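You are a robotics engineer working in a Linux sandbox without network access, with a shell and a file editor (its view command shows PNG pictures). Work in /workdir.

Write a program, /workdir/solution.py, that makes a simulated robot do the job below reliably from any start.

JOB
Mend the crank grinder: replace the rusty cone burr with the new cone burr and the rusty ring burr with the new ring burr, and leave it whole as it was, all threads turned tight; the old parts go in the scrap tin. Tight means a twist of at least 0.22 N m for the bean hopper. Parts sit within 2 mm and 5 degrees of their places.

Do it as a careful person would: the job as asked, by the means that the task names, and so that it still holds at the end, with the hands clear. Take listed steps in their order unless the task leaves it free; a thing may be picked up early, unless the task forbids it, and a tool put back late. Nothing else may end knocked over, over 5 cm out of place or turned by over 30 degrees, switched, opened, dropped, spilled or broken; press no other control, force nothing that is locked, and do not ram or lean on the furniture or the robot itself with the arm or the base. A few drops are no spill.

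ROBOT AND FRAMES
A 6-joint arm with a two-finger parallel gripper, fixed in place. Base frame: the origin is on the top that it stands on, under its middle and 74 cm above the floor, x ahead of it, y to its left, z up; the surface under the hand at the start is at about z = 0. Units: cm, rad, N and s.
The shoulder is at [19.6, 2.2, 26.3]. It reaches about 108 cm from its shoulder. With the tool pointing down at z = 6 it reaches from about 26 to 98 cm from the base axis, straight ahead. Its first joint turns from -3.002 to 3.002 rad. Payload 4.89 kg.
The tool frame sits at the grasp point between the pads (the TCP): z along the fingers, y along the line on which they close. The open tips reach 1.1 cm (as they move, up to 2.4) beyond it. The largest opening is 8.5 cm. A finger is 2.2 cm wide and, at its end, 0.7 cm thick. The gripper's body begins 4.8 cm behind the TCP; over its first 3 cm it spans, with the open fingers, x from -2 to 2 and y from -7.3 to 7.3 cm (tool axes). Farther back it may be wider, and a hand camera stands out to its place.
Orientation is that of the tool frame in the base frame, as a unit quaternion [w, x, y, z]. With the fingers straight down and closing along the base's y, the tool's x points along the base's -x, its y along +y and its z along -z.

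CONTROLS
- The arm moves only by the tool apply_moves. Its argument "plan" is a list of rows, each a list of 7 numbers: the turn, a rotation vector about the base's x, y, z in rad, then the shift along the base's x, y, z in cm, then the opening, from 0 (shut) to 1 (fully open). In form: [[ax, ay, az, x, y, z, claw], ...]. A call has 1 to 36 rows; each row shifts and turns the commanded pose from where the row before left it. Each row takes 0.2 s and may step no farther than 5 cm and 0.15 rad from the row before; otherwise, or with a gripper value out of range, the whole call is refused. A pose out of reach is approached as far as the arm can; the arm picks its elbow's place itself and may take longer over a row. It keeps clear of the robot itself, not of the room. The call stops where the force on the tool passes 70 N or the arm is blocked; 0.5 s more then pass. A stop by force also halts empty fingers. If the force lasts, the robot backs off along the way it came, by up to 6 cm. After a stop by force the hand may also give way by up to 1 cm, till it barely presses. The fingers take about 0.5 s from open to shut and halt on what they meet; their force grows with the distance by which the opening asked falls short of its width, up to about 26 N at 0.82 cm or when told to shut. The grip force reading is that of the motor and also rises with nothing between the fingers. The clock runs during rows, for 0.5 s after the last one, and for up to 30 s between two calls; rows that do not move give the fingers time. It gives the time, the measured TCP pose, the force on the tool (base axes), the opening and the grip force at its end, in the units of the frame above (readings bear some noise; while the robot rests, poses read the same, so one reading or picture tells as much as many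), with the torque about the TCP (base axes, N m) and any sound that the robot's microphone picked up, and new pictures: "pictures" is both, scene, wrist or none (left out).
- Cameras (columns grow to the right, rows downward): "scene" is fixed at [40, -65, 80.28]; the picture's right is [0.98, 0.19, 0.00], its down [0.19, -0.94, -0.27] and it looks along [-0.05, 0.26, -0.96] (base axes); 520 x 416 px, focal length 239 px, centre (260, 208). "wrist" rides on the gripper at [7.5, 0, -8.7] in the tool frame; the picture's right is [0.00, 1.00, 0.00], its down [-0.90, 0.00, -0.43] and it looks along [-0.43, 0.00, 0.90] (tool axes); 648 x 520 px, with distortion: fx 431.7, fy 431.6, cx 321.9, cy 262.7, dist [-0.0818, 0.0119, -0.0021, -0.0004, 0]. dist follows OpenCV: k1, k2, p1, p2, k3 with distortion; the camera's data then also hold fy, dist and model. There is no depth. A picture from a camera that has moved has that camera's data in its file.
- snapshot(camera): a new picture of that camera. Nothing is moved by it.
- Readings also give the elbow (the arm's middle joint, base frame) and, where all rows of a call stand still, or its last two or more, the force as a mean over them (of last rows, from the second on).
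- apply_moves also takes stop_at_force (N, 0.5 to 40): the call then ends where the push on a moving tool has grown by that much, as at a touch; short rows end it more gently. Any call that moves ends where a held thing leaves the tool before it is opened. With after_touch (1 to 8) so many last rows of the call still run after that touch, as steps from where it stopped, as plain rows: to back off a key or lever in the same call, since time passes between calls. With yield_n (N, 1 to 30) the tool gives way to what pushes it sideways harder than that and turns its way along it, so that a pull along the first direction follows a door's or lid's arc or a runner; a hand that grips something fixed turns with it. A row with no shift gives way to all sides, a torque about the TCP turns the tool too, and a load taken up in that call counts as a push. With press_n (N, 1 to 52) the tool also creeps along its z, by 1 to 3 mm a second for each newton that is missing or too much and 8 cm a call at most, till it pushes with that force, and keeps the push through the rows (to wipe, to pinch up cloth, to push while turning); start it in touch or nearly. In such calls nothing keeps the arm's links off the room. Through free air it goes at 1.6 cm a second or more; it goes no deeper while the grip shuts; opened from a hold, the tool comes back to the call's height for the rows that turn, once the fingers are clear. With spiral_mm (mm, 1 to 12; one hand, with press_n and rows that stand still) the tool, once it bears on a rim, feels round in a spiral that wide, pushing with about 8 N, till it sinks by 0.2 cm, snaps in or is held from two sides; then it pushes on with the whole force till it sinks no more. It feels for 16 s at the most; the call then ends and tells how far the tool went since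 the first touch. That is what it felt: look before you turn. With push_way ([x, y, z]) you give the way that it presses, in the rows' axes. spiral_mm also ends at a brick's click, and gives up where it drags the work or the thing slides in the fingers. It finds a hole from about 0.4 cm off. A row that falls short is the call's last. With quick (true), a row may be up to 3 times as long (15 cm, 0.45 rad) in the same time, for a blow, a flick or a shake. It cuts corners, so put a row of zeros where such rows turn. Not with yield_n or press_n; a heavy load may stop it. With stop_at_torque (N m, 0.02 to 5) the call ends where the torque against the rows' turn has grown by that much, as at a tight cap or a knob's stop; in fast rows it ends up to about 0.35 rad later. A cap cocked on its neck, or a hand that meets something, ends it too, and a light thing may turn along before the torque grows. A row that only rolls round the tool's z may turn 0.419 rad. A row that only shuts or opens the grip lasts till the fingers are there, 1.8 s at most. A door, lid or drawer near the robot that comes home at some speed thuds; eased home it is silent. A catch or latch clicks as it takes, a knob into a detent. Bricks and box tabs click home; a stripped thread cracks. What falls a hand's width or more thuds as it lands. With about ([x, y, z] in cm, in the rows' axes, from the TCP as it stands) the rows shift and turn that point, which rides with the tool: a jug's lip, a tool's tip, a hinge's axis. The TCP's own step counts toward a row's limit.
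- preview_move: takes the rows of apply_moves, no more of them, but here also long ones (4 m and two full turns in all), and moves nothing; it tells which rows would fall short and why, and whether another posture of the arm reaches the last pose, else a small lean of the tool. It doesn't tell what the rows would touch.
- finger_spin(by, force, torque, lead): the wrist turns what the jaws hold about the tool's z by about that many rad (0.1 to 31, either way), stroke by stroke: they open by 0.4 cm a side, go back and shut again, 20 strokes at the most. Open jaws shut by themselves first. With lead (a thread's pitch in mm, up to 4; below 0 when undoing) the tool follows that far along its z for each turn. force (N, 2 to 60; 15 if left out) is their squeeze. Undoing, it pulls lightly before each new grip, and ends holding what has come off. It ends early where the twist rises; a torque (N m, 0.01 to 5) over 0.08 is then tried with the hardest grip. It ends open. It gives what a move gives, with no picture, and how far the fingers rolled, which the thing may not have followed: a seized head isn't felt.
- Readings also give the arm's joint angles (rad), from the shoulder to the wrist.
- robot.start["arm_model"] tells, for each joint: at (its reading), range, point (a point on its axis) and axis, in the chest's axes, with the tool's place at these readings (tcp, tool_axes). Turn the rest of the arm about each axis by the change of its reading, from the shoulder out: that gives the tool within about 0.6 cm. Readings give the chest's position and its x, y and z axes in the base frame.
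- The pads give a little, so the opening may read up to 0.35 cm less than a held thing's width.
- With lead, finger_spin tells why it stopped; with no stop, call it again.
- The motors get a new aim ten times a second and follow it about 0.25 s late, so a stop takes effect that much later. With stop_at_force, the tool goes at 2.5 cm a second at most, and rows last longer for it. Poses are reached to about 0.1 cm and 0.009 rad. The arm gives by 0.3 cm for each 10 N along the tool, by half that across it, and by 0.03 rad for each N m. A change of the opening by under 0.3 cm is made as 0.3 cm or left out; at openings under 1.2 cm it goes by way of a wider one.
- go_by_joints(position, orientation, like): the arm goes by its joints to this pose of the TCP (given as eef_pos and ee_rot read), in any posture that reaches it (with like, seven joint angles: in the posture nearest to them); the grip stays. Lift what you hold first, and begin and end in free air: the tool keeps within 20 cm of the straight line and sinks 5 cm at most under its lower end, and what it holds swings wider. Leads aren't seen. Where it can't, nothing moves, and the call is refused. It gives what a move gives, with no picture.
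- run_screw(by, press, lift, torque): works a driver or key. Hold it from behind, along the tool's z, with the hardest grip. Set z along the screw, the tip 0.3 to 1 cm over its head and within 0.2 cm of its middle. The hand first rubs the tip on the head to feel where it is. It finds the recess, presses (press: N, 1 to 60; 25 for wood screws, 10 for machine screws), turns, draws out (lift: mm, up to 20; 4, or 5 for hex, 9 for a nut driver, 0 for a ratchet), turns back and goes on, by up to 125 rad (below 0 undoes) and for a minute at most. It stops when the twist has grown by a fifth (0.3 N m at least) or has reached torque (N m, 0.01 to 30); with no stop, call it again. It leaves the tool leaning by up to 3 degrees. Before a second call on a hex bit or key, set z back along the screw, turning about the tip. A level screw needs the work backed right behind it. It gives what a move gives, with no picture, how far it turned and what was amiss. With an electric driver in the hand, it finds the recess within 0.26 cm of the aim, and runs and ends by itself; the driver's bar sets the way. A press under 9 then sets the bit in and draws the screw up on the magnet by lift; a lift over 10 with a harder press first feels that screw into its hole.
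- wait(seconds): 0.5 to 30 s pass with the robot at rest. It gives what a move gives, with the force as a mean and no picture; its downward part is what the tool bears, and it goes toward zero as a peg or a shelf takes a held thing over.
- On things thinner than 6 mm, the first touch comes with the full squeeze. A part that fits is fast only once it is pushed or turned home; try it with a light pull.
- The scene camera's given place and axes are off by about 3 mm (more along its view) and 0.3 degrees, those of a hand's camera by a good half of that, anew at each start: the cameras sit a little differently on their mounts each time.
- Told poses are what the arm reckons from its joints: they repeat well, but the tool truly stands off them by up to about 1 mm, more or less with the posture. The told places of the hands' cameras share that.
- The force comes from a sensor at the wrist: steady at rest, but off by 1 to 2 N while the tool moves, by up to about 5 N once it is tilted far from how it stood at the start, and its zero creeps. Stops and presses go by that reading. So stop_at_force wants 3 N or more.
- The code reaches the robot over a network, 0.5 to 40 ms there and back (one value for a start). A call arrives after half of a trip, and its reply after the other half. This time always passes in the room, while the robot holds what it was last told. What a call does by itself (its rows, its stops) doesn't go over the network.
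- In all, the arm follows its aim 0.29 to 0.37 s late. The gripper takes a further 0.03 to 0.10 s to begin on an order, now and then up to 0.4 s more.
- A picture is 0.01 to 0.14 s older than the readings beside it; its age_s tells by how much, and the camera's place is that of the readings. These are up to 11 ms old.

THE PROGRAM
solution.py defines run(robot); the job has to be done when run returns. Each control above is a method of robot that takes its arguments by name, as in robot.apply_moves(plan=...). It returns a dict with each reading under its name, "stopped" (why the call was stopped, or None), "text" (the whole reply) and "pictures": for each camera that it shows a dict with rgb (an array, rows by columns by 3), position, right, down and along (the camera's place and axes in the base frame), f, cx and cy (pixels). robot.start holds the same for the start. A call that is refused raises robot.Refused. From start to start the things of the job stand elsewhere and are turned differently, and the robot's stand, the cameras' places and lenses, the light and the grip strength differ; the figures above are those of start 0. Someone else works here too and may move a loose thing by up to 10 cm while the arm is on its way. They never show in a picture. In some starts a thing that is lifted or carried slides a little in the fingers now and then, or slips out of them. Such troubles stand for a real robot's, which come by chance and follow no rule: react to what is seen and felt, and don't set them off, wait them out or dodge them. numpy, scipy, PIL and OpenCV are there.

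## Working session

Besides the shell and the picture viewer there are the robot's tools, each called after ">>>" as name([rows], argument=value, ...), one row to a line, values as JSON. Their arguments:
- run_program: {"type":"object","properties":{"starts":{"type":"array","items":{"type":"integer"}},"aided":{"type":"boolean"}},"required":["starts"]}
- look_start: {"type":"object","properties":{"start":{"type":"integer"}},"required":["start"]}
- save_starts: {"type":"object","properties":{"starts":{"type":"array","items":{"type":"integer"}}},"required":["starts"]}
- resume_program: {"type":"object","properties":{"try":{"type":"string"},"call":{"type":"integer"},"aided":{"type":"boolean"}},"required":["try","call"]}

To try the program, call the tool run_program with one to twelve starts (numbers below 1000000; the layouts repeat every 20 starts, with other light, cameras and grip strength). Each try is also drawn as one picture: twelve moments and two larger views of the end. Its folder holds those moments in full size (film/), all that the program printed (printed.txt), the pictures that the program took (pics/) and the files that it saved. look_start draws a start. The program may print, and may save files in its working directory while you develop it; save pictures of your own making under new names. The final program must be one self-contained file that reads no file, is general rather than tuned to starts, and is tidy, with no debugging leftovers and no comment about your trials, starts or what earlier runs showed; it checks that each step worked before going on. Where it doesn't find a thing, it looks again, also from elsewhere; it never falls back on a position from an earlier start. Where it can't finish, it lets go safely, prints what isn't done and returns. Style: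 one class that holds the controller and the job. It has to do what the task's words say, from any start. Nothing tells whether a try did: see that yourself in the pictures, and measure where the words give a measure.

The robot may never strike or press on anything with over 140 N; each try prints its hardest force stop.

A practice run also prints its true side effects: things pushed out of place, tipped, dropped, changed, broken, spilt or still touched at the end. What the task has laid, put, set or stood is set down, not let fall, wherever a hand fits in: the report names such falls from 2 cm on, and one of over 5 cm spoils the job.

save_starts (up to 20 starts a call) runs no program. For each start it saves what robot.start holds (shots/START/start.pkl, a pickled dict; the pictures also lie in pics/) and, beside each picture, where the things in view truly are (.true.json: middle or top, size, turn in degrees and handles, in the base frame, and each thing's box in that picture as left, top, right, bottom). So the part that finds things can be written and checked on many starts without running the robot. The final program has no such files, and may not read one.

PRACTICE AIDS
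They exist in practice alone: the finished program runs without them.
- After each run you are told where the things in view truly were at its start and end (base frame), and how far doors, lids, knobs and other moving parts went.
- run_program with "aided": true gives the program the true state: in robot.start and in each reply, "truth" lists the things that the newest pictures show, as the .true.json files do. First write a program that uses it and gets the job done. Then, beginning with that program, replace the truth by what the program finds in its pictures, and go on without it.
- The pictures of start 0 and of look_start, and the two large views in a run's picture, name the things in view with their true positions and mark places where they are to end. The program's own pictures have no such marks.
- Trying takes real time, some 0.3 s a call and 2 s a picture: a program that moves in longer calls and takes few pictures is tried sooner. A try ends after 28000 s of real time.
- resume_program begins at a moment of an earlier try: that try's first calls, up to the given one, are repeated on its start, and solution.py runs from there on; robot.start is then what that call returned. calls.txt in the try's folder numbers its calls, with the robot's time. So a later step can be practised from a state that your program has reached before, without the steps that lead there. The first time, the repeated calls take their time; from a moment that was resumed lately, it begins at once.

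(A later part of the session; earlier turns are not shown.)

```bash
cd /workdir && cat src/e_job.py
```

```text
    # Handling

    def standoff(self, part):
        """How far the hand must draw back for its tips to be well clear of the part."""
        return 2 * part.shapes[0].half[2] - part.grip_heights[0] + part.bite + 2.5

    def skew(self):
        """The angle between the held part's axis and the fingers."""
        return np.arccos(np.clip(-self.grip.axes[2, 2], -1, 1))

    def grasps(self, part):
        """Ways to take the part across its axis; from straight above it is best."""
        axis, profile = part.axes[:, 2], part.shapes[0].outer
        level = unit(np.cross(UP, axis)) if abs(axis[2]) < 0.999 else unit(np.cross([1, 0, 0], axis))
        options = []
        for around, slant in grid(np.arange(24) * np.pi / 12, np.radians(np.arange(-170, 181, 10))):
            closing = rot(axis * around) @ level
            along = -rot(closing * slant) @ axis
            lean = np.arccos(np.clip(-along[2], -1, 1))
            if lean > MOST_LEAN or (slant and self.on_axis(part, 0.5) and tilt_of(part) < 0.1):
                continue
            height = np.interp(abs(slant), (0, np.pi / 2, np.pi), part.grip_heights)
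            width = 2 * np.interp(height - part.bite, *profile.T)
            place = part.place + height * axis - (finger_tip(width) - part.bite) * along
            axes = np.stack([np.cross(closing, along), closing, along], 1)
            cost = lean if part.rusty else 0.5 * lean + 3 * bool(slant) + 2 * abs(slant)
            for higher, spare in grid((0, 0.3, 0.6) if slant else [0], (2.4, 1.1)):
                options.append((cost + 0.3 * abs(slant) + 2 * higher - 0.6 * spare, pose(place + UP * higher, axes),
                                [min(width + spare, FULL_OPENING), width]))
        return options

    def grasp(self, part):
        """Brings the open fingers round the part, after a last look at it, and shuts them on it."""
        standoff = self.standoff(part)
        goal, opening = self.choose(self.grasps(part), standoff, target=part)
        self.travel(backed(goal, standoff))
        self.set_opening(opening)
        view, before = self.look(), part.place
        stayed = self.track([view])
        self.fit([*part.views, view], [(part, (0.1, 0.1, 0.1, 1e-3, 1e-3, 1e-4))], self.standing(), reach=3)
        if not stayed or self.rating([view], part, self.standing())[0] < FAINT:
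            raise Setback("something has been moved")
        goal.place += part.place - before
        self.move(backed(goal, standoff - 1))
        if self.move(goal, 0.5, stop_at_force=7):
            raise Setback("the hand met something on its way in")
        self.set_opening(0)
        if not self.grips(part):
            raise Setback("the fingers missed it")

    def pick_up(self, part):
        """Takes the part, which the fingers centre and square between them, off its thread if it has one."""
        self.grasp(part)
        part.settled = False
        axis = unit(part.axes[:, 2] @ self.tool.axes * [1, 0, 1])
        axes = np.stack([np.cross([0, 1, 0], axis), [0, 1, 0], axis], 1)
        middle = to_local(self.tool, middle_of(part)) * [1, 0, 1]
        self.grip = pose(middle - axes @ part.shapes[0].middle, axes)
        if part is self.hopper and self.on_axis(part, 0.5):
            if "come off" not in self.spin(-1):
                raise Setback("it has not come off its thread")
            self.set_opening(0)
        self.held = part
        self.move(backed(self.aim, self.standoff(part)), 2)

    def bring_over(self, targets, height):
        """Carries the held part to that height over the best of the targets (cost, pose), and gives that one."""
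        part, standoff = self.held, self.standoff(self.held)
        options = [(cost, compose(target, inverse(self.grip)), [min(self.opening + 1.2, FULL_OPENING), self.opening])
                   for cost, target in targets]
        goal, _ = self.choose([option for option in options if -option[1].axes[2, 2] > np.cos(MOST_LEAN)], standoff)
        target, grip = compose(goal, self.grip), self.grip
        self.travel(raised(goal, height))
        if not self.track([self.look()]):
            raise Setback("something has been moved")
        if not is_near(grip, self.grip, 0.4, 0.07):
            raise Setback(f"the {part.name} has shifted in the fingers")
        return target

    def lower(self, target, beyond, force=4):
        """Lowers the held part till it touches, at most beyond target; tells how far above target it is then."""
        goal = compose(target, inverse(self.grip))
        above = self.aim.place[2] - goal.place[2]
        touched = False
        if above > 1.5:
            self.move(raised(goal, above - 0.3))
            touched = self.move(raised(goal, 0.7), 0.5, stop_at_force=force + 1)
        if not touched:
            self.move(raised(goal, -beyond), 0.2, stop_at_force=force)
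        return self.held.place[2] - target.place[2]

    def let_go(self, part):
        self.held, part.known = None, True
        self.set_opening(self.opening + 1.2)
        self.move(backed(self.aim, self.standoff(part)), 2)

    def set_down(self, spots, liked, neighbours, room_wanted):
        """Sets the held part on a spot near liked with room round it, upright if the hand can, and else lying."""
        part = self.held
        room = np.min([distance(body, spots + UP) for body in neighbours], 0)
        costs = 0.6 * np.maximum(room_wanted - room, 0) + np.linalg.norm(spots - liked, axis=1) / room_wanted ** 1.5
        targets = []
        for k in [k for k in np.argsort(costs) if room[k] > part.shapes[0].half[0] + 0.4][:12]:
            for penalty, tilt in ((0, 0), (8, part.lying), (8, -part.lying)):
                for yaw in np.arange(16) * np.pi / 8:
                    axes = rot(UP * yaw) @ rot([0, tilt, 0])
                    targets.append((costs[k] + penalty, pose(spots[k] - lowest_point(part, axes), axes)))
        if self.lower(self.bring_over(targets, self.standoff(part)), 1.5) > 0.8:
            raise Setback("something is in the way")
        self.let_go(part)

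    def in_tin(self, point):
        x, y, z = to_local(self.tin, point)
        return abs(x) < TIN_FLOOR.half[0] and abs(y) < TIN_FLOOR.half[1] and z < 5

    def park(self):
        spots = to_world(self.board, grid(np.arange(-20, 21, 2), np.arange(-11.5, 14, 2), [BOARD_TOP]))
        self.set_down(spots[[not self.in_tin(spot) for spot in spots]], self.held.place, self.standing(), 11)

    def scrap(self):
        part = self.held
        spots = to_world(self.tin, grid(np.arange(-2, 3), np.arange(-4, 5), [0.4]))
        liked = to_world(self.tin, (0, -3 if part is self.old_ring else 3, 0))
        self.set_down(spots, liked, self.standing(self.tin), 4)
        part.settled = True

    def bring_to_axis(self):
        """Lowers the held part onto the burr axis, with room left for the wrist to turn it.

        If it lands on a rim, the hand feels round for the way in.
        """
        part = self.held
        seat = raised(self.grinder, part.sits)
        targets = [pose(seat.place, rot(UP * yaw)) for yaw in np.arange(24) * np.pi / 12]
        targets = [(0, target) for target in targets if 0.6 < abs(roll_of(compose(target, inverse(self.grip)))) < 2.3]
        target = self.bring_over(targets, HOVER_HEIGHT - part.sits)
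        rim = pose(self.grinder.place + UP * part.meets, target.axes)
        if self.lower(rim, part.meets - part.sits + 0.4, 5) > -0.15:
            self.send(np.zeros((2, 6)), press_n=8, spiral_mm=4)
        if part.place[2] > part.meets + 0.4:
            raise Setback("it does not go in")

    def turn(self, part, angle, step, **options):
        """Turns the gripped part about its own place; tells whether it met a stop."""
        angles = np.linspace(0, angle, int(abs(angle) / step) + 2)
        return self.follow([pose(part.place + rot(UP * a) @ (self.aim.place - part.place), rot(UP * a) @ self.aim.axes)
                            for a in angles], **options)

    def seat(self):
        """Turns the held burr under a light push till its key catches, and seats it in the middle of its play."""
        part = self.held
        self.bring_to_axis()
        way = np.sign(roll_of(self.aim))
        most = part.key_period + 2 * part.key_play + 0.1
        if not self.turn(part, way * most, 0.045, press_n=4, stop_at_torque=part.key_torque):
            raise Setback("its key does not catch")
        self.turn(part, -way * (part.key_play + 0.01), 0.04)
        self.move(raised(self.aim, min(part.sits - part.place[2], 0) - 0.5), 0.2, stop_at_force=5)
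        if part.place[2] > part.sits + 0.8:
            raise Setback("it does not go home")
        self.let_go(part)
        part.settled = True

    def screw_on(self):
        hopper = self.held
        self.bring_to_axis()
        self.held, hopper.known = None, True
        if self.skew() > 0.02 or abs(self.grip.place[0]) > 0.1:
            self.set_opening(FULL_OPENING - 1)
            upright = rot(swing(self.aim.axes[:, 2], -UP)) @ self.aim.axes
            self.move(pose([*hopper.place[:2], self.aim.place[2]], upright))
        hopper.settled = "torque asked" in self.spin(1, torque=TIGHTENING_TORQUE)
        put(hopper, raised(self.grinder, hopper.sits))
        self.let_go(hopper)

    def tighten(self):
        """Screws the hopper on, then takes it afresh and turns it further; tells whether it is tight."""
        if not self.advance(self.hopper, self.fit_in, self.is_installed):
            return False
        self.grasp(self.hopper)
        tight = self.turn(self.hopper, -0.17, 0.005, stop_at_torque=TIGHTENING_TORQUE)
        if not tight:
            self.spin(1, torque=TIGHTENING_TORQUE)
        self.let_go(self.hopper)
        return tight

    def fit_in(self):
        """Installs the held part; one that is held askew is first stood up, to be taken again from above."""
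        if self.skew() > 0.1:
            self.park()
        elif self.held is self.hopper:
            self.screw_on()
        else:
            self.seat()

    # The job

    def is_parked(self, part):
        return (tilt_of(part) < 0.1 and part.place[2] < BOARD_TOP + 0.3
                and all(distance(body, middle_of(part)) > 5 for body in self.standing(part)))

    def is_scrapped(self, part):
        """Whether the part lies in the tin; one that fell in is set down anew, if the hand can take it."""
        points = to_local(self.tin, to_world(part, skin(part.shapes[0], 1.2)))
        inside = (abs(points[:, :2]) < TIN_FLOOR.half[:2] + 0.2).all() and points[:, 2].min() < 1.0
        return inside and (part.settled or self.setbacks > ATTEMPTS / 2)

    def is_installed(self, part):
        return (part.settled and self.on_axis(part, 0.2) and tilt_of(part) < 0.06
                and abs(part.place[2] - part.sits) < 0.3)

    def back_off(self):
        """Frees the hand after a setback and lifts it clear."""
        if not self.held and self.opening > 0.8:
            self.set_opening(max(self.opening + 1.5 * (self.claw == 0), self.claw * FULL_OPENING))
        if self.aim.place[2] < 26:
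            self.move(backed(self.aim, 5), 2)

    def advance(self, part, deliver, is_done):
        """Tells whether the part is seen to be where it belongs; if it is not, takes it and delivers it."""
        self.find_fixtures()
        if not self.held:
            self.locate(part)
            if is_done(part):
                return True
            self.pick_up(part)
        deliver()
        return False

    def carry_out(self, task, action, *details):
        """Repeats the action, backing off after any setback, till it tells that the task is done."""
        self.setbacks, troubled = 0, False
        for _ in range(ATTEMPTS):
            try:
                if troubled:
                    self.back_off()
                troubled = False
                if action(*details):
                    return
            except Setback as reason:
                print(f"Trying again to {task}: {reason}.")
                self.setbacks, troubled = self.setbacks + 1, True
        raise RuntimeError("too many setbacks")

    def withdraw(self):
        """Sets down whatever is still held and takes the open hand away."""
        for _ in range(3):
            try:
                self.back_off()
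                if self.held:
                    self.park()
                self.set_opening(FULL_OPENING)
                self.move(raised(self.aim, max(32 - self.aim.place[2], 0)))
                return
            except (Setback, self.robot.Refused):
                self.setbacks += 1
        print("The hand could not be taken clear.")

    def mend(self):
        scrapping, fitting = (self.scrap, self.is_scrapped), (self.fit_in, self.is_installed)
        steps = [("find the grinder and its parts", self.survey),
                 ("take the hopper off", self.advance, self.hopper, self.park, self.is_parked),
                 ("put the rusty ring burr in the tin", self.advance, self.old_ring, *scrapping),
                 ("put the rusty cone burr in the tin", self.advance, self.old_cone, *scrapping),
                 ("fit the new cone burr", self.advance, self.new_cone, *fitting),
                 ("fit the new ring burr", self.advance, self.new_ring, *fitting),
                 ("screw the hopper on tight", self.tighten),
                 ("check that the rusty ring burr is still in the tin", self.advance, self.old_ring, *scrapping),
                 ("check that the rusty cone burr is still in the tin", self.advance, self.old_cone, *scrapping)]
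        try:
            while steps:
                self.carry_out(*steps[0])
                steps.pop(0)
            print("The grinder is mended.")
        except (RuntimeError, self.robot.Refused) as reason:
            print(f"Stopped: {reason}. Not done: {'; '.join(step[0] for step in steps)}.")
        self.withdraw()


def run(robot):
    GrinderMender(robot).mend()
```

```bash
cd /workdir && cat dev/devtail.py dev/logwrap.py dev/drops.py dev/off.py dev/show.py dev/events.sh dev/moves.py dev/ed.py; cat py; ls runs | tail -30; nproc; free -m; df -h /workdir | tail -1
```

```text
# ---- development only
import time as _time, pickle as _pickle, traceback as _tb
np.set_printoptions(precision=2, suppress=True, linewidth=200)
_lines = []
_print = print
def print(*a, **k): _lines.append(' '.join(map(str, a)))
def _cmp(m, b):
    name = {'grinder': 'crank grinder', 'board': 'grinder repair board'}.get(b.name, b.name)
    t = m.robot.true.get(name)
    if not t: return '(no truth)'
    c = np.array(t['centre'])
    mine = to_world(b, [0, 1.5, 8.25]) if b.name == 'grinder' else to_world(b, [0, 0, 1.1]) if b.name == 'scrap tin' else middle_of(b)
    return 'err %s tilt %.0f/%s yaw %s' % (mine - c, np.degrees(tilt_of(b)), t.get('tilt'), t.get('yaw'))
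def _trace(name, after):
    f = getattr(GrinderMender, name)
    def g(self, *a, **k):
        old = self.robot.tag; self.robot.tag = name + ':' + (a[0].name if a and hasattr(a[0], 'name') else self.held.name if self.held else '')
        tag = self.robot.tag; t0 = _time.process_time(); held = self.held
        try: out = f(self, *a, **k)
        finally: self.robot.tag = old
        txt = after(self, a, out, held)
        if txt is not None: print('  [%d t%.0f c%.1f] %s %s' % (len(self.robot.log) - 1, max(r.get('time', 0) for r in self.robot.log[-70:]), _time.process_time() - t0, tag.replace(' burr', ''), txt))
        return out
    setattr(GrinderMender, name, g)
def _G(m, b): return to_local(m.board, middle_of(b)).round(1)
_trace('seek_board', lambda m, a, o, h: '%.2f %s' % (o[0], o[1] and o[1].place))
_trace('survey', lambda m, a, o, h: 'mount %s %s | ' % (m.mount[:3], np.degrees(m.mount[3:])) + ' | '.join(b.name + ' ' + _cmp(m, b) for b in (m.grinder, m.tin, m.hopper, m.new_cone, m.new_ring)))
_trace('search', lambda m, a, o, h: '%d tilts reach %.0f: %.2f at G%s %s' % (len(a[4]), a[3], o[0], _G(m, o[1]), _cmp(m, o[1])))
_trace('inspect', lambda m, a, o, h: '%s %.2f G%s z %.2f %s' % (o, m.rating(a[0].views, a[0], m.standing(a[0]))[0], _G(m, a[0]), a[0].place[2], _cmp(m, a[0])) + (' | grinder ' + _cmp(m, m.grinder) + ' off %s' % to_local(m.grinder, a[0].place)[:2] if m.on_axis(a[0], 1) else ''))
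_trace('shift', lambda m, a, o, h: _cmp(m, a[0]))
_trace('track', lambda m, a, o, h: None if o else 'MOVED grinder %s %s tin %s %s' % (m.grinder.known, _cmp(m, m.grinder), m.tin.known, _cmp(m, m.tin)))
_trace('measure_grip', lambda m, a, o, h: '%.2f grip %s skew %.1f %s' % (m.rating([a[0]], h)[0], m.grip.place, np.degrees(m.skew()), _cmp(m, h)))
_trace('pick_up', lambda m, a, o, h: 'w %.2f grip %s skew %.1f lean %.0f roll %.1f' % (m.opening, m.grip.place, np.degrees(m.skew()), 180 - np.degrees(tilt_of(m.tool)), roll_of(m.tool)))
_trace('lower', lambda m, a, o, h: 'above %.2f z %.2f %s' % (o, h.place[2], _cmp(m, h)))
_trace('bring_to_axis', lambda m, a, o, h: None if 'spiral_mm' not in m.robot.log[-1]['kw'] else 'SPIRAL z %.2f %s %s' % (h.place[2], _cmp(m, h), m.robot.log[-1]['text'].split('\n')[0][:300]))
_trace('turn', lambda m, a, o, h: '%.2f %s row %s roll %.3f z %.2f Tz %s %s' % (a[1], o, m.robot.log[-1]['text'].split('row ')[-1][:3] if o else '-', roll_of(m.tool), a[0].place[2], m.robot.log[-1]['ft_torque'][2], _cmp(m, a[0])))
_trace('spin', lambda m, a, o, h: '%s %s' % (o, [r.get('fingers rolled') for r in m.robot.log[-3:] if r['call'] == 'finger_spin']))
def _verdict(m):
    T = m.robot.true
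    if 'crank grinder' not in T: return ''
    g = T['crank grinder']; R = rot(UP * np.radians(g['yaw'])); axis = np.array(g['centre']) - R @ [0, 1.5, 0]
    out = []; ok = True
    for n, z, per in (('new cone burr', 15.3, 60), ('new ring burr', 15.1, 180), ('bean hopper', 17.8, 0)):
        t = T[n]; d = np.linalg.norm(np.array(t['centre']) - [*axis[:2], z]); y = (t['yaw'] - g['yaw'] + per / 2) % per - per / 2 if per else (t['yaw'] - g['yaw'])% 360
        ok &= d < 0.25 and (not per or abs(y) <= 4); out.append('%.1f/%d' % (d, y))
    for n in ('rusty cone burr', 'rusty ring burr'):
        d = (np.array(T[n]['centre']) - T['scrap tin']['centre']) @ rot(UP * np.radians(T['scrap tin']['yaw'])); ok &= abs(d[0]) < 5 and abs(d[1]) < 7 and d[2] < 1.6
    return ('OK ' if ok else 'BAD ') + ' '.join(out)
def run(robot):
    t0 = _time.time(); r = Logged(robot); m = r.m = GrinderMender(r)
    try:
        _prepare(m)
        m.mend()
    except Exception: _lines.append(_tb.format_exc()); _print(_tb.format_exc()[-600:])
    finally:
        r.save(); print(_verdict(m), 'real %.0f cpu %.0f' % (_time.time() - t0, _time.process_time())); open('trace.txt', 'w').write('\n'.join(_lines) + '\n')
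        _print(_lines[-2][:90], _lines[-1], '| setbacks', sum(l.startswith('Trying') for l in _lines))
def _prepare(m): pass


class Logged:
    """Development only: records every reply."""
    def __init__(self, robot):
        self._r = robot; self.start = robot.start; self.Refused = robot.Refused; self.m = None
        self.log = []; self.tag = ''; self.true = {}; self.n = 0; self._note('start', {}, robot.start)
    def _note(self, name, kw, out):
        rec = {k: v for k, v in out.items() if k != 'pictures'}
        rec['pictures'] = {c: {k: v for k, v in p.items() if k != 'rgb'} for c, p in (out.get('pictures') or {}).items()}
        rec['call'] = name; rec['kw'] = kw; rec['tag'] = self.tag
        m = self.m
        if m:
            rec['belief'] = {b.name: (b.place.copy(), b.axes.copy(), b.known) for b in (m.board, m.leaflet, m.grinder, m.tin, *m.parts)}
            rec['belief'].update(mount=m.mount.copy(), held=m.held and m.held.name, grip=m.grip and (m.grip.place, m.grip.axes))
        self.log.append(rec)
        for t in out.get('truth') or []:
            if 'centre' in t: self.true[t['name']] = t
    def save(self):
        import pickle
        pickle.dump(self.log, open('log.pkl', 'wb'))
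    def __getattr__(self, name):
        f = getattr(self._r, name)
        def g(**kw):
            out = f(**kw); self._note(name, kw, out); return out
        return g


def _prepare(m):
    """forces drops at random moments of carrying, to exercise the recovery"""
    seed = int(abs(m.robot.start['pictures']['wrist']['rgb'].astype(int).sum())) % 100000
    rng = np.random.default_rng(seed); send = m.send; left = {p.name: int(rng.random() < 0.6) for p in m.parts}
    def faulty(rows, **options):
        rows = np.array(rows)
        if m.held and left[m.held.name] and not options and np.abs(rows[:, 3:]).sum() > 2 and rng.random() < 0.45:
            left[m.held.name] -= 1
            k = int(rng.integers(0, len(rows) + 1)); part = m.held
            if k: send(rows[:k])
            print('  DROP', part.name, 'at G', _G(m, part))
            m.robot.apply_moves(plan=[[0, 0, 0, 0, 0, 0, min((m.opening + 1) / 8.5, 1)]] * 2 + [[0] * 7] * 4)
            return send(np.zeros((1, 6)))
        return send(rows, **options)
    m.send = faulty
"""offline harness: builds the class from the parts in src/"""
import glob, types, numpy as np, re
from data import *
from montage import montage
def build():
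    src=open('/workdir/src/a_geometry.py').read()
    for f in sorted(glob.glob('/workdir/src/[b-y]_*.py')): src+='\n'+open(f).read()
    m=types.ModuleType('sol'); open('/tmp/sol_built.py','w').write(src); exec(compile(src,'/tmp/sol_built.py','exec'),m.__dict__); return m
S=build()
from scipy.spatial.transform import Rotation
np.set_printoptions(precision=2,suppress=True,linewidth=200)
TRUE={'grinder':'crank grinder','board':'grinder repair board'}
def mender(r):
    """a controller in the state that it had at record r"""
    m=S.GrinderMender(types.SimpleNamespace(start=r['state']))
    b=r.get('belief')
    if b:
        m.mount=b['mount'].copy()
        for body in (m.board,m.leaflet,m.grinder,m.tin,*m.parts):
            p,a,k=b[body.name]; body.place,body.axes,body.known=p.copy(),a.copy(),k
            if b['held']==body.name: m.held=body; m.grip=S.pose(*b['grip'])
    return m
def view_of(m,r,held=None):
    keep=m.tool,m.opening; h,m.held=m.held,None; m.read(r['state']); m.held=h
    covers=[S.to_world(m.tool,S.corners(s)) for s in S.finger_boxes(m.opening)]
    if held is not None: covers.append(S.to_world(held,S.skin(held.shapes[0],1.2)))
    v=m.make_view(pic(r),covers); v.rec=r; m.tool,m.opening=keep; return v
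def draw(m,v,bodies,others=(),s=3,around=None,half=80,gamma=0.6):
    im=np.clip(255*(v.rgb[:,:,::-1]/255)**gamma,0,255).astype(np.uint8)
    im=cv2.resize(im,None,fx=s,fy=s,interpolation=cv2.INTER_CUBIC)
    for k,b in enumerate(bodies):
        P,uv,n=m.trace(v,b,others)
        for p in (uv+0.5)*s-0.5:
            if abs(p).max()<1e4: cv2.circle(im,(int(round(p[0])),int(round(p[1]))),1 if s<3 else 2,[(0,255,0),(0,0,255),(255,255,0),(255,0,255),(0,255,255)][k%5],-1)
    if around is not None:
        c=np.int32(np.clip(m.project(v,np.array(around,float)),half,v.size-half)); im=im[(c[1]-half)*s:(c[1]+half)*s,(c[0]-half)*s:(c[0]+half)*s]
    return im
def true_body(t,shapes,name=None):
    return S.thing(name or t['name'],shapes,[*t['centre'][:2],t['foot_top_z'][0]],S.rot([0,0,np.radians(t['yaw'])]))
def true_grinder(t):
    R=S.rot([0,0,np.radians(t['yaw'])]); p=np.array([*t['centre'][:2],0])-R@[0,1.5,0]
    return S.thing('grinder',S.GRINDER,p,R,known=True)
class Fake:
    """a robot that reaches everything"""
    Refused=ValueError
    def preview_move(self,plan): return {'stopped':None}
class Got(Exception): pass
import pickle,sys,numpy as np
np.set_printoptions(precision=2,suppress=True,linewidth=220)
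L=pickle.load(open(f'runs/{sys.argv[1]}/log.pkl','rb'))
a,b=int(sys.argv[2]),int(sys.argv[3]); names=sys.argv[4:]
for i,r in enumerate(L[a:b+1],a):
    if r['call']=='preview_move':
        if 'every row' not in r['text']: print(i,'preview',r['text'][:200])
        continue
    kw={k:v for k,v in r['kw'].items() if k!='plan'}
    p=np.array(r['kw'].get('plan',[[0]*7]))
    print(i,r['call'][:6],r['tag'][:22],'n',len(p),'sum',p[:,:6].sum(0),'cl %.2f'%p[-1,6],kw,'| t',r.get('time'),'pos',r.get('eef_pos'),'F',r.get('contact_force'),'T',r.get('ft_torque'),'w',r.get('width'),(r['stopped'] or '')[:70], [l for l in r['text'].split('\n') if 'sound' in l.lower() or 'heard' in l.lower()])
    for t in r.get('truth') or []:
        if any(n in t['name'] for n in names): print('       ',t['name'],t.get('centre'),'yaw',t.get('yaw'),'tilt',t.get('tilt'))
#!/bin/bash
# events.sh 017 : unusual lines of the traces
for d in runs/$1_start*; do echo "== $d"; grep -v "survey\|seek_board" $d/trace.txt | tail -n +5 | awk '/Trying|SPIRAL|MOVED|Stopped|False 0|search|shift|spin: the/ {print; next} /inspect/ {if (seen[$4 $5]++ >= 3) print}' | cut -c1-${2:-190}; done
from data import *
import sys
for run in sorted(glob.glob('runs/%s_start*'%sys.argv[1])):
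    try: L=records(run)
    except Exception: continue
    prev=None
    for r in L:
        t=r['now'].get('crank grinder')
        if not t: continue
        p=np.array([*t['centre'][:2],t['yaw']])
        if prev is not None and (np.hypot(*(p-prev)[:2])>0.25 or abs((p[2]-prev[2]+180)%360-180)>1.5):
            print(run[5:],r['i'],r['call'],r['tag'],(p-prev).round(1),r.get('fingers rolled'),r.get('contact_force'),r.get('ft_torque'),(r['stopped'] or '')[:40])
        prev=p
def sub(p,a,b):
    p='/workdir/src/'+p; s=open(p).read(); assert s.count(a)==1,(p,a,s.count(a)); open(p,'w').write(s.replace(a,b))
def between(p,a,b,new):
    p='/workdir/src/'+p; s=open(p).read(); i=s.index(a); j=s.index(b,i) if b else len(s); open(p,'w').write(s[:i]+new+s[j:])
#!/bin/bash
PYTHONPATH=/workdir/dev:/workdir:$PYTHONPATH exec python3 "$@"
022_start16
023_start10
024_start10
025_start16
026_start16
027_start10
028_start10
029_start10
030_start16
031_start10
032_start14
032_start20
032_start21
032_start23
032_start25
032_start26
032_start27
032_start29
032_start32
032_start8
033_start40
033_start41
033_start42
033_start44
033_start47
033_start51
033_start54
033_start57
033_start58
033_start59
2
               total        used        free      shared  buff/cache   available
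Mem:            3984         313        3731          13         127        3670
Swap:              0           0           0
/dev/vda        252G  3.3G   78G   5% /
```

```bash
cd /workdir && dev/events.sh 033 200 | head -150
```

```text
== runs/033_start40
  [19 t35 c4.6] search:new ring 1 tilts reach 34: 0.73 at G[-23.5   2.2   2.6] err [-0.03  0.07 -0.02] tilt 0/0 yaw -154.0
Trying again to take the hopper off: it slipped out of the fingers.
  [52 t188 c1.9] search:bean hopper 1 tilts reach 13: 0.28 at G[-0.4 -0.4 17.6] err [ 8.07  3.05 12.28] tilt 0/69 yaw 85.0
  [52 t188 c4.0] search:bean hopper 2 tilts reach 13: 0.34 at G[-13.9 -19.6   3.1] err [-15.03  -0.9   -2.17] tilt 92/69 yaw 85.0
  [52 t188 c26.9] search:bean hopper 12 tilts reach 13: 0.59 at G[-4.  -8.3  5.2] err [-0.06  0.08 -0.08] tilt 69/69 yaw 85.0
  [113 t304 c0.3] inspect:bean hopper True 0.68 G[-18.  -11.4   4.1] z 4.05 err [-0.08  0.08 -0.04] tilt 90/90 yaw 68.0
  [139 t342 c0.3] inspect:bean hopper True 0.64 G[-18.  -11.4   4.1] z 4.04 err [-0.05  0.04 -0.02] tilt 89/90 yaw 90.0
  [186 t384 c0.3] inspect:bean hopper True 0.84 G[-16.  -11.6   5.1] z 1.07 err [-0.07  0.   -0.03] tilt 0/0 yaw 141.0
Trying again to put the rusty ring burr in the tin: it slipped out of the fingers.
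  [218 t427 c1.4] search:rusty ring 1 tilts reach 13: 0.55 at G[10.1 -2.8  2.6] err [-0.38  0.42 -0.93] tilt 4/38 yaw -34.0
  [225 t442 c0.3] search:rusty ring 1 tilts reach 4: 0.52 at G[10.1 -2.9  2.5] err [-0.52  0.32 -1.  ] tilt 4/38 yaw -34.0
  [225 t442 c3.2] search:rusty ring 19 tilts reach 4: 0.85 at G[10.7 -2.8  3.5] err [-0.   -0.01 -0.02] tilt 38/38 yaw -34.0
  [252 t481 c0.3] search:rusty ring 1 tilts reach 4: 0.23 at G[15.6 -3.5  3. ] err [-0.24 -0.09 -0.7 ] tilt 3/90 yaw 96.0
  [252 t481 c3.1] search:rusty ring 19 tilts reach 4: 0.72 at G[15.6 -3.3  3.5] err [-0.08 -0.02 -0.19] tilt 90/90 yaw 96.0
Trying again to fit the new cone burr: it slipped out of the fingers.
Trying again to fit the new cone burr: stopped in row 3: the held thing left the tool; the commanded pose is now the measured one.
  [316 t565 c1.1] search:new cone 1 tilts reach 13: 0.65 at G[-0.7 -9.9  2.8] err [-0.06  0.04 -0.03] tilt 0/0 yaw 100.0
Trying again to fit the new cone burr: the new cone burr has shifted in the fingers.
  [384 t659 c0.8] inspect:new cone True 0.76 G[-0.3  0.1 15.3] z 13.64 err [0.01 0.06 0.04] tilt 0/0 yaw 75.0 | grinder err [ 0.01 -0.04 -0.05] tilt 0/0 yaw -47.0 off [-0.    0.01]
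  [427 t724 c0.4] inspect:bean hopper True 0.84 G[-16.  -11.6   5.1] z 1.11 err [-0.06 -0.01  0.01] tilt 0/0 yaw 141.0
Trying again to screw the hopper on tight: something has been moved.
  [441 t740 c0.7] search:bean hopper 1 tilts reach 7: 0.80 at G[-15.9  -3.4   5.1] err [-0.07  0.04 -0.03] tilt 0/0 yaw 133.0
  [441 t740 c1.1] inspect:bean hopper True 0.80 G[-15.9  -3.4   5.1] z 1.07 err [-0.07  0.04 -0.03] tilt 0/0 yaw 133.0
  [460 t838 c0.0] spin: the twist at the wrist rose to the torque asked for [18.239]
  [469 t850 c0.9] inspect:bean hopper True 0.84 G[-0.3  0.1 17.8] z 13.76 err [-0.05  0.08  0.06] tilt 0/0 yaw -150.0 | grinder err [-0.04  0.07 -0.05] tilt 0/0 yaw -47.0 off [-0.03  0.  ]
  [488 t885 c0.3] inspect:rusty ring True 0.75 G[15.6 -3.3  3.5] z 3.52 err [-0.05 -0.01 -0.19] tilt 90/90 yaw 96.0
== runs/033_start41
  [20 t34 c4.2] search:new ring 1 tilts reach 34: 0.67 at G[-26.5   4.9   1.5] err [ 0.01  0.08 -0.09] tilt 4/4 yaw -4.0
Trying again to put the rusty ring burr in the tin: it slipped out of the fingers.
  [86 t224 c1.4] search:rusty ring 1 tilts reach 13: 0.39 at G[-0.6 -0.3 16. ] err [0.56 0.35 0.9 ] tilt 4/0 yaw -180.0
  [86 t224 c3.3] search:rusty ring 2 tilts reach 13: 0.26 at G[ 0.6 -0.6 16.1] err [-0.64  0.63  1.04] tilt 178/0 yaw -180.0
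  [86 t224 c21.1] search:rusty ring 12 tilts reach 13: 0.69 at G[-0.3 -0.  15.4] err [0.25 0.05 0.33] tilt 12/0 yaw -180.0
Trying again to put the rusty cone burr in the tin: it slipped out of the fingers.
  [150 t333 c1.0] search:rusty cone 1 tilts reach 13: 0.85 at G[-0.  -0.  15.3] err [-0.05  0.03  0.04] tilt 0/0 yaw 180.0
  [280 t575 c0.0] spin: the twist at the wrist rose to the torque asked for [18.099]
  [289 t586 c1.2] inspect:bean hopper True 0.80 G[ 0.  -0.1 17.7] z 13.76 err [ 0.01  0.02 -0.04] tilt 0/0 yaw -103.0 | grinder err [ 0.01  0.02 -0.05] tilt 0/0 yaw -179.0 off [-0.03  0.  ]
  [308 t613 c0.4] inspect:rusty ring True 0.79 G[17.7 -6.1  2.9] z 1.46 err [-0.05  0.03 -0.04] tilt 0/0 yaw -157.0
  [315 t621 c0.3] inspect:rusty cone True 0.68 G[17.6  0.   3.2] z 1.52 err [0.03 0.06 0.02] tilt 0/0 yaw 45.0
== runs/033_start42
  [20 t37 c4.7] search:new ring 1 tilts reach 34: 0.65 at G[-16.1  11.2   2.5] err [ 0.04 -0.15 -0.07] tilt 0/0 yaw 111.0
Trying again to take the hopper off: it slipped out of the fingers.
  [53 t191 c2.4] search:bean hopper 1 tilts reach 13: 0.21 at G[ 3.5 -4.3  7.1] err [ -26.71 -281.36   78.1 ] tilt 0/90 yaw 78.0
  [53 t191 c4.4] search:bean hopper 2 tilts reach 13: 0.41 at G[ 2.  -4.   5.8] err [ -26.48 -279.83   76.84] tilt 92/90 yaw 78.0
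  [61 t208 c1.5] search:bean hopper 1 tilts reach 7: 0.25 at G[ 0.3 -0.7 17.8] err [ -23.17 -278.16   88.85] tilt 0/90 yaw 78.0
  [61 t208 c15.0] search:bean hopper 19 tilts reach 7: 0.42 at G[ 1.2 -4.   6.6] err [ -26.49 -279.08   77.6 ] tilt 82/90 yaw 78.0
Trying again to take the hopper off: the hand finds no clear way.
  [70 t243 c1.4] search:bean hopper 1 tilts reach 7: 0.25 at G[ 1.3 -1.  18. ] err [ -23.45 -279.13   88.97] tilt 0/90 yaw 78.0
  [70 t243 c14.6] search:bean hopper 19 tilts reach 7: 0.45 at G[ 1.7 -3.5  5.6] err [ -25.99 -279.56   76.63] tilt 93/90 yaw 78.0
Trying again to take the hopper off: the hand finds no clear way.
  [78 t275 c1.2] search:bean hopper 1 tilts reach 7: 0.17 at G[ 0.  -1.2 17.9] err [ -23.64 -277.93   88.9 ] tilt 0/90 yaw 78.0
  [78 t275 c12.0] search:bean hopper 19 tilts reach 7: 0.54 at G[2.  1.6 6.2] err [ -20.9  -279.89   77.23] tilt 79/90 yaw 78.0
  [78 t275 c13.6] inspect:bean hopper True 0.54 G[2.  1.6 6.2] z 5.45 err [ -20.9  -279.89   77.23] tilt 79/90 yaw 78.0
Trying again to take the hopper off: the hand finds no clear way.
  [86 t307 c0.4] inspect:bean hopper True 0.57 G[1.9 1.7 6.2] z 5.33 err [ -20.75 -279.81   77.17] tilt 78/90 yaw 78.0
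Trying again to take the hopper off: the hand finds no clear way.
  [95 t331 c0.4] inspect:bean hopper True 0.55 G[2.  1.8 6.2] z 5.38 err [ -20.6  -279.86   77.22] tilt 78/90 yaw 78.0
Trying again to take the hopper off: the hand finds no clear way.
  [105 t350 c1.3] search:bean hopper 1 tilts reach 7: 0.19 at G[3.7 3.4 7.3] err [ -19.01 -281.54   78.26] tilt 0/90 yaw 78.0
  [105 t350 c14.5] search:bean hopper 19 tilts reach 7: 0.46 at G[ 3.2 -1.8  6.3] err [ -24.28 -281.03   77.29] tilt 100/90 yaw 78.0
  [105 t350 c16.2] inspect:bean hopper True 0.54 G[2.  1.9 7. ] z 5.95 err [ -20.57 -279.85   78.05] tilt 74/90 yaw 78.0
Trying again to take the hopper off: the hand finds no clear way.
  [113 t381 c1.4] search:bean hopper 1 tilts reach 7: 0.21 at G[3.6 3.7 6.9] err [ -18.73 -281.5    77.94] tilt 0/90 yaw 78.0
  [113 t381 c16.6] search:bean hopper 19 tilts reach 7: 0.46 at G[ 7.6 -1.3  6.3] err [ -23.78 -285.52   77.34] tilt 80/90 yaw 78.0
  [113 t381 c18.3] inspect:bean hopper True 0.50 G[2.  1.8 6.7] z 5.74 err [ -20.64 -279.86   77.73] tilt 76/90 yaw 78.0
Trying again to take the hopper off: the hand finds no clear way.
  [122 t423 c1.4] search:bean hopper 1 tilts reach 7: 0.28 at G[3.4 3.4 6.9] err [ -19.02 -281.3    77.87] tilt 0/90 yaw 78.0
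  [122 t423 c15.7] search:bean hopper 19 tilts reach 7: 0.47 at G[ 7.3 -3.1  6.4] err [ -25.56 -285.22   77.43] tilt 100/90 yaw 78.0
  [122 t423 c17.6] inspect:bean hopper True 0.53 G[2.  1.8 6.3] z 5.51 err [ -20.62 -279.89   77.35] tilt 78/90 yaw 78.0
Trying again to take the hopper off: the hand finds no clear way.
  [130 t461 c1.5] search:bean hopper 1 tilts reach 7: 0.22 at G[3.5 1.2 7. ] err [ -21.29 -281.35   77.96] tilt 0/90 yaw 78.0
  [130 t461 c17.0] search:bean hopper 19 tilts reach 7: 0.38 at G[ 6.9 -3.8 17.8] err [ -26.27 -284.78   88.76] tilt 69/90 yaw 78.0
  [130 t461 c19.0] inspect:bean hopper False 0.32 G[2.  1.8 6.3] z 5.51 err [ -20.62 -279.89   77.35] tilt 78/90 yaw 78.0
  [140 t499 c2.0] search:bean hopper 1 tilts reach 13: 0.23 at G[-4.1  7.   6.8] err [ -15.47 -273.82   77.78] tilt 0/90 yaw 78.0
  [140 t499 c4.2] search:bean hopper 2 tilts reach 13: 0.59 at G[ 2.  -3.5  5.8] err [ -25.99 -279.86   76.8 ] tilt 88/90 yaw 78.0
  [148 t519 c1.3] search:bean hopper 1 tilts reach 7: 0.15 at G[ 3.7 -3.7  7. ] err [ -26.11 -281.54   77.97] tilt 0/90 yaw 78.0
  [148 t519 c13.6] search:bean hopper 19 tilts reach 7: 0.45 at G[ 2.  -3.6  5.9] err [ -26.04 -279.87   76.93] tilt 88/90 yaw 78.0
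  [148 t519 c15.3] inspect:bean hopper True 0.45 G[ 2.  -3.6  5.9] z 5.82 err [ -26.04 -279.87   76.93] tilt 88/90 yaw 78.0
Trying again to take the hopper off: the hand finds no clear way.
  [157 t550 c1.4] search:bean hopper 1 tilts reach 7: 0.20 at G[ 3.3 -4.   7. ] err [ -26.43 -281.23   77.99] tilt 0/90 yaw 78.0
  [157 t550 c16.4] search:bean hopper 19 tilts reach 7: 0.45 at G[-3.7 -2.6  5.8] err [ -25.04 -274.17   76.83] tilt 89/90 yaw 78.0
  [157 t550 c18.1] inspect:bean hopper True 0.49 G[ 2.  -3.6  6.1] z 6.03 err [ -26.09 -279.88   77.15] tilt 88/90 yaw 78.0
Trying again to take the hopper off: the hand finds no clear way.
  [166 t584 c1.3] search:bean hopper 1 tilts reach 7: 0.21 at G[ 0.2 -0.2 18. ] err [ -22.61 -278.12   88.97] tilt 0/90 yaw 78.0
  [166 t584 c15.3] search:bean hopper 19 tilts reach 7: 0.46 at G[-3.7 -2.6  5.3] err [ -25.02 -274.14   76.31] tilt 92/90 yaw 78.0
  [166 t584 c16.9] inspect:bean hopper True 0.50 G[ 2.1 -3.7  6.5] z 6.34 err [ -26.11 -279.94   77.46] tilt 88/90 yaw 78.0
Trying again to take the hopper off: the hand finds no clear way.
  [175 t618 c1.2] search:bean hopper 1 tilts reach 7: 0.18 at G[-0.3 -1.2 18.8] err [ -23.64 -277.56   89.84] tilt 0/90 yaw 78.0
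  [175 t618 c13.1] search:bean hopper 19 tilts reach 7: 0.43 at G[ 1.9 -3.6  5.9] err [ -26.03 -279.82   76.95] tilt 90/90 yaw 78.0
  [175 t618 c14.7] inspect:bean hopper True 0.46 G[ 2.  -3.6  6.2] z 6.11 err [ -26.06 -279.91   77.23] tilt 88/90 yaw 78.0
Trying again to take the hopper off: the hand finds no clear way.
  [184 t649 c1.3] search:bean hopper 1 tilts reach 7: 0.19 at G[-0.2 -1.1 18.8] err [ -23.59 -277.69   89.76] tilt 0/90 yaw 78.0
  [184 t649 c14.2] search:bean hopper 19 tilts reach 7: 0.41 at G[ 2.1 -3.5  6. ] err [ -25.92 -279.96   77.01] tilt 89/90 yaw 78.0
  [184 t649 c16.0] inspect:bean hopper True 0.41 G[ 2.1 -3.5  6. ] z 5.91 err [ -25.92 -279.96   77.01] tilt 89/90 yaw 78.0
Trying again to take the hopper off: the hand finds no clear way.
Stopped: too many setbacks. Not done: take the hopper off; put the rusty ring burr in the tin; put the rusty cone burr in the tin; fit the new cone burr; fit the new ring burr; screw the hopper on tig
== runs/033_start44
  [19 t34 c4.3] search:new ring 1 tilts reach 34: 0.66 at G[-13.9   8.8   2.6] err [ 0.04  0.01 -0.03] tilt 0/0 yaw 167.0
Trying again to take the hopper off: it slipped out of the fingers.
  [54 t190 c2.1] search:bean hopper 1 tilts reach 13: 0.16 at G[-4.5 -0.8  7. ] err [ 7.63 -1.36  2.95] tilt 0/90 yaw 47.0
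  [54 t190 c3.8] search:bean hopper 2 tilts reach 13: 0.66 at G[-10.8  -5.2   4.1] err [ 0.05  0.01 -0.03] tilt 90/90 yaw 47.0
  [114 t276 c0.4] inspect:bean hopper True 0.68 G[-20.1  -3.3   4.1] z 4.05 err [ 0.1  -0.01 -0.03] tilt 90/90 yaw 68.0
Trying again to take the hopper off: it slipped out of the fingers.
  [138 t312 c1.6] search:bean hopper 1 tilts reach 13: 0.23 at G[-1.6 -1.  18.8] err [ 11.76 -10.4   14.7 ] tilt 0/90 yaw 68.0
  [138 t312 c3.3] search:bean hopper 2 tilts reach 13: 0.71 at G[-17.2  -2.    4.1] err [ 0.07 -0.09 -0.03] tilt 91/90 yaw 68.0
  [145 t330 c0.3] inspect:bean hopper True 0.69 G[-17.2  -1.9   4.1] z 4.04 err [ 0.1  -0.01 -0.04] tilt 90/90 yaw 68.0
  [172 t365 c0.3] inspect:bean hopper True 0.66 G[-18.   -5.3   4. ] z 4.00 err [ 0.08 -0.03 -0.08] tilt 90/90 yaw 67.0
  [199 t400 c0.3] inspect:bean hopper True 0.71 G[-19.9  -7.5   4. ] z 4.03 err [ 0.06 -0.02 -0.05] tilt 90/90 yaw 67.0
Trying again to take the hopper off: the bean hopper has shifted in the fingers.
  [230 t440 c0.4] inspect:bean hopper True 0.68 G[-19.9 -11.4   4.1] z 4.06 err [ 0.02  0.01 -0.02] tilt 90/90 yaw 67.0
  [258 t481 c0.4] inspect:bean hopper True 0.77 G[-18.1  -5.4   5.1] z 1.14 err [0.1  0.01 0.04] tilt 0/0 yaw -17.0
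Trying again to put the rusty ring burr in the tin: it slipped out of the fingers.
  [291 t526 c1.2] search:rusty ring 1 tilts reach 13: 0.33 at G[10.  -1.1  2.4] err [-0.47  0.32 -1.27] tilt 3/53 yaw -47.0
  [291 t526 c3.5] search:rusty ring 2 tilts reach 13: 0.00 at G[4.4 7.4 5.1] err [ 1.59 10.21  1.43] tilt 90/53 yaw -47.0
  [291 t526 c22.6] search:rusty ring 12 tilts reach 13: 0.82 at G[10.7 -0.9  3.6] err [ 0.11 -0.05 -0.08] tilt 53/53 yaw -47.0
  [325 t598 c0.3] search:rusty ring 1 tilts reach 4: 0.26 at G[18.6 -4.2  3.1] err [ 0.27  0.03 -0.6 ] tilt 3/90 yaw 47.0
  [325 t598 c3.5] search:rusty ring 19 tilts reach 4: 0.77 at G[18.5 -4.4  3.6] err [ 0.04 -0.02 -0.1 ] tilt 90/90 yaw 47.0
Trying again to put the rusty cone burr in the tin: it slipped out of the fingers.
  [356 t643 c1.1] search:rusty cone 1 tilts reach 13: 0.00 at G[6.6 5.2 2.6] err [-0.41  0.48  0.41] tilt 4/101 yaw -65.0
  [356 t643 c3.2] search:rusty cone 2 tilts reach 13: 0.60 at G[7.3 5.2 2.2] err [ 0.09 -0.05  0.03] tilt 101/101 yaw -65.0
Trying again to put the rusty cone burr in the tin: the hand finds no clear way.
Trying again to put the rusty cone burr in the tin: the hand finds no clear way.
  [379 t702 c0.4] search:rusty cone 1 tilts reach 3: 0.19 at G[6.8 4.9 2.8] err [-0.51  0.08  0.62] tilt 0/101 yaw -65.0
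  [379 t702 c2.5] search:rusty cone 19 tilts reach 3: 0.59 at G[7.4 5.1 2.8] err [ 0.08 -0.23  0.58] tilt 126/101 yaw -65.0
  [379 t702 c3.3] inspect:rusty cone True 0.59 G[7.4 5.1 2.8] z 3.78 err [ 0.08 -0.23  0.58] tilt 126/101 yaw -65.0
Trying again to put the rusty cone burr in the tin: the hand finds no clear way.
  [388 t723 c0.3] inspect:rusty cone True 0.66 G[7.3 5.1 2.5] z 3.49 err [ 0.   -0.11  0.29] tilt 126/101 yaw -65.0
Trying again to put the rusty cone burr in the tin: the hand finds no clear way.
  [397 t743 c0.4] inspect:rusty cone True 0.68 G[7.3 5.2 2.3] z 3.06 err [ 0.07 -0.05  0.08] tilt 118/101 yaw -65.0
Trying again to put the rusty cone burr in the tin: the hand finds no clear way.
  [405 t768 c0.4] search:rusty cone 1 tilts reach 3: 0.00 at G[6.6 5.3 2.7] err [-0.3   0.51  0.51] tilt 0/101 yaw -65.0
  [405 t768 c3.2] search:rusty cone 19 tilts reach 3: 0.61 at G[7.3 5.2 2.3] err [ 0.04 -0.06  0.05] tilt 102/101 yaw -65.0
  [405 t768 c4.0] inspect:rusty cone True 0.61 G[7.3 5.2 2.3] z 2.60 err [ 0.04 -0.06  0.05] tilt 102/101 yaw -65.0
Trying again to put the rusty cone burr in the tin: the hand finds no clear way.
  [414 t795 c0.4] inspect:rusty cone True 0.61 G[7.3 5.2 2.2] z 2.50 err [ 0.05 -0.05 -0.03] tilt 101/101 yaw -65.0
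Trying again to put the rusty cone burr in the tin: the hand finds no clear way.
  [423 t818 c0.3] search:rusty cone 1 tilts reach 3: 0.00 at G[7.2 5.  3. ] err [-0.15 -0.14  0.81] tilt 0/101 yaw -65.0
  [423 t818 c2.1] search:rusty cone 19 tilts reach 3: 0.00 at G[7.3 5.2 2.3] err [ 0.04 -0.04  0.12] tilt 118/101 yaw -65.0
  [423 t818 c2.8] inspect:rusty cone False 0.59 G[7.3 5.2 2.2] z 2.50 err [ 0.05 -0.05 -0.03] tilt 101/101 yaw -65.0
  [433 t843 c1.0] search:rusty cone 1 tilts reach 13: 0.00 at G[6.7 5.1 3. ] err [-0.43  0.31  0.82] tilt 0/101 yaw -65.0
  [433 t843 c2.3] search:rusty cone 2 tilts reach 13: 0.56 at G[7.3 5.2 2.1] err [ 0.06 -0.05 -0.1 ] tilt 102/101 yaw -65.0
  [440 t856 c0.3] search:rusty cone 1 tilts reach 3: 0.00 at G[7.2 5.  3. ] err [-0.11 -0.15  0.76] tilt 0/101 yaw -65.0
  [440 t856 c2.3] search:rusty cone 19 tilts reach 3: 0.62 at G[7.3 5.2 2.1] err [ 0.04 -0.04 -0.06] tilt 102/101 yaw -65.0
  [440 t856 c2.9] inspect:rusty cone True 0.62 G[7.3 5.2 2.1] z 2.50 err [ 0.04 -0.04 -0.06] tilt 102/101 yaw -65.0
Trying again to put the rusty cone burr in the tin: the hand finds no clear way.
  [448 t882 c0.4] inspect:rusty cone True 0.62 G[7.3 5.2 2.1] z 2.47 err [ 0.07 -0.05 -0.08] tilt 102/101 yaw -65.0
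Trying again to put the rusty cone burr in the tin: the hand finds no clear way.
  [456 t899 c0.3] search:rusty cone 1 tilts reach 3: 0.00 at G[8.5 6.8 2.8] err [2.12 0.24 0.61] tilt 5/101 yaw -65.0
  [456 t899 c2.3] search:rusty cone 19 tilts reach 3: 0.00 at G[5.6 7.6 4. ] err [0.57 2.83 1.84] tilt 100/101 yaw -65.0
  [456 t899 c3.0] inspect:rusty cone False 0.50 G[7.3 5.2 2.1] z 2.47 err [ 0.07 -0.05 -0.08] tilt 102/101 yaw -65.0
```

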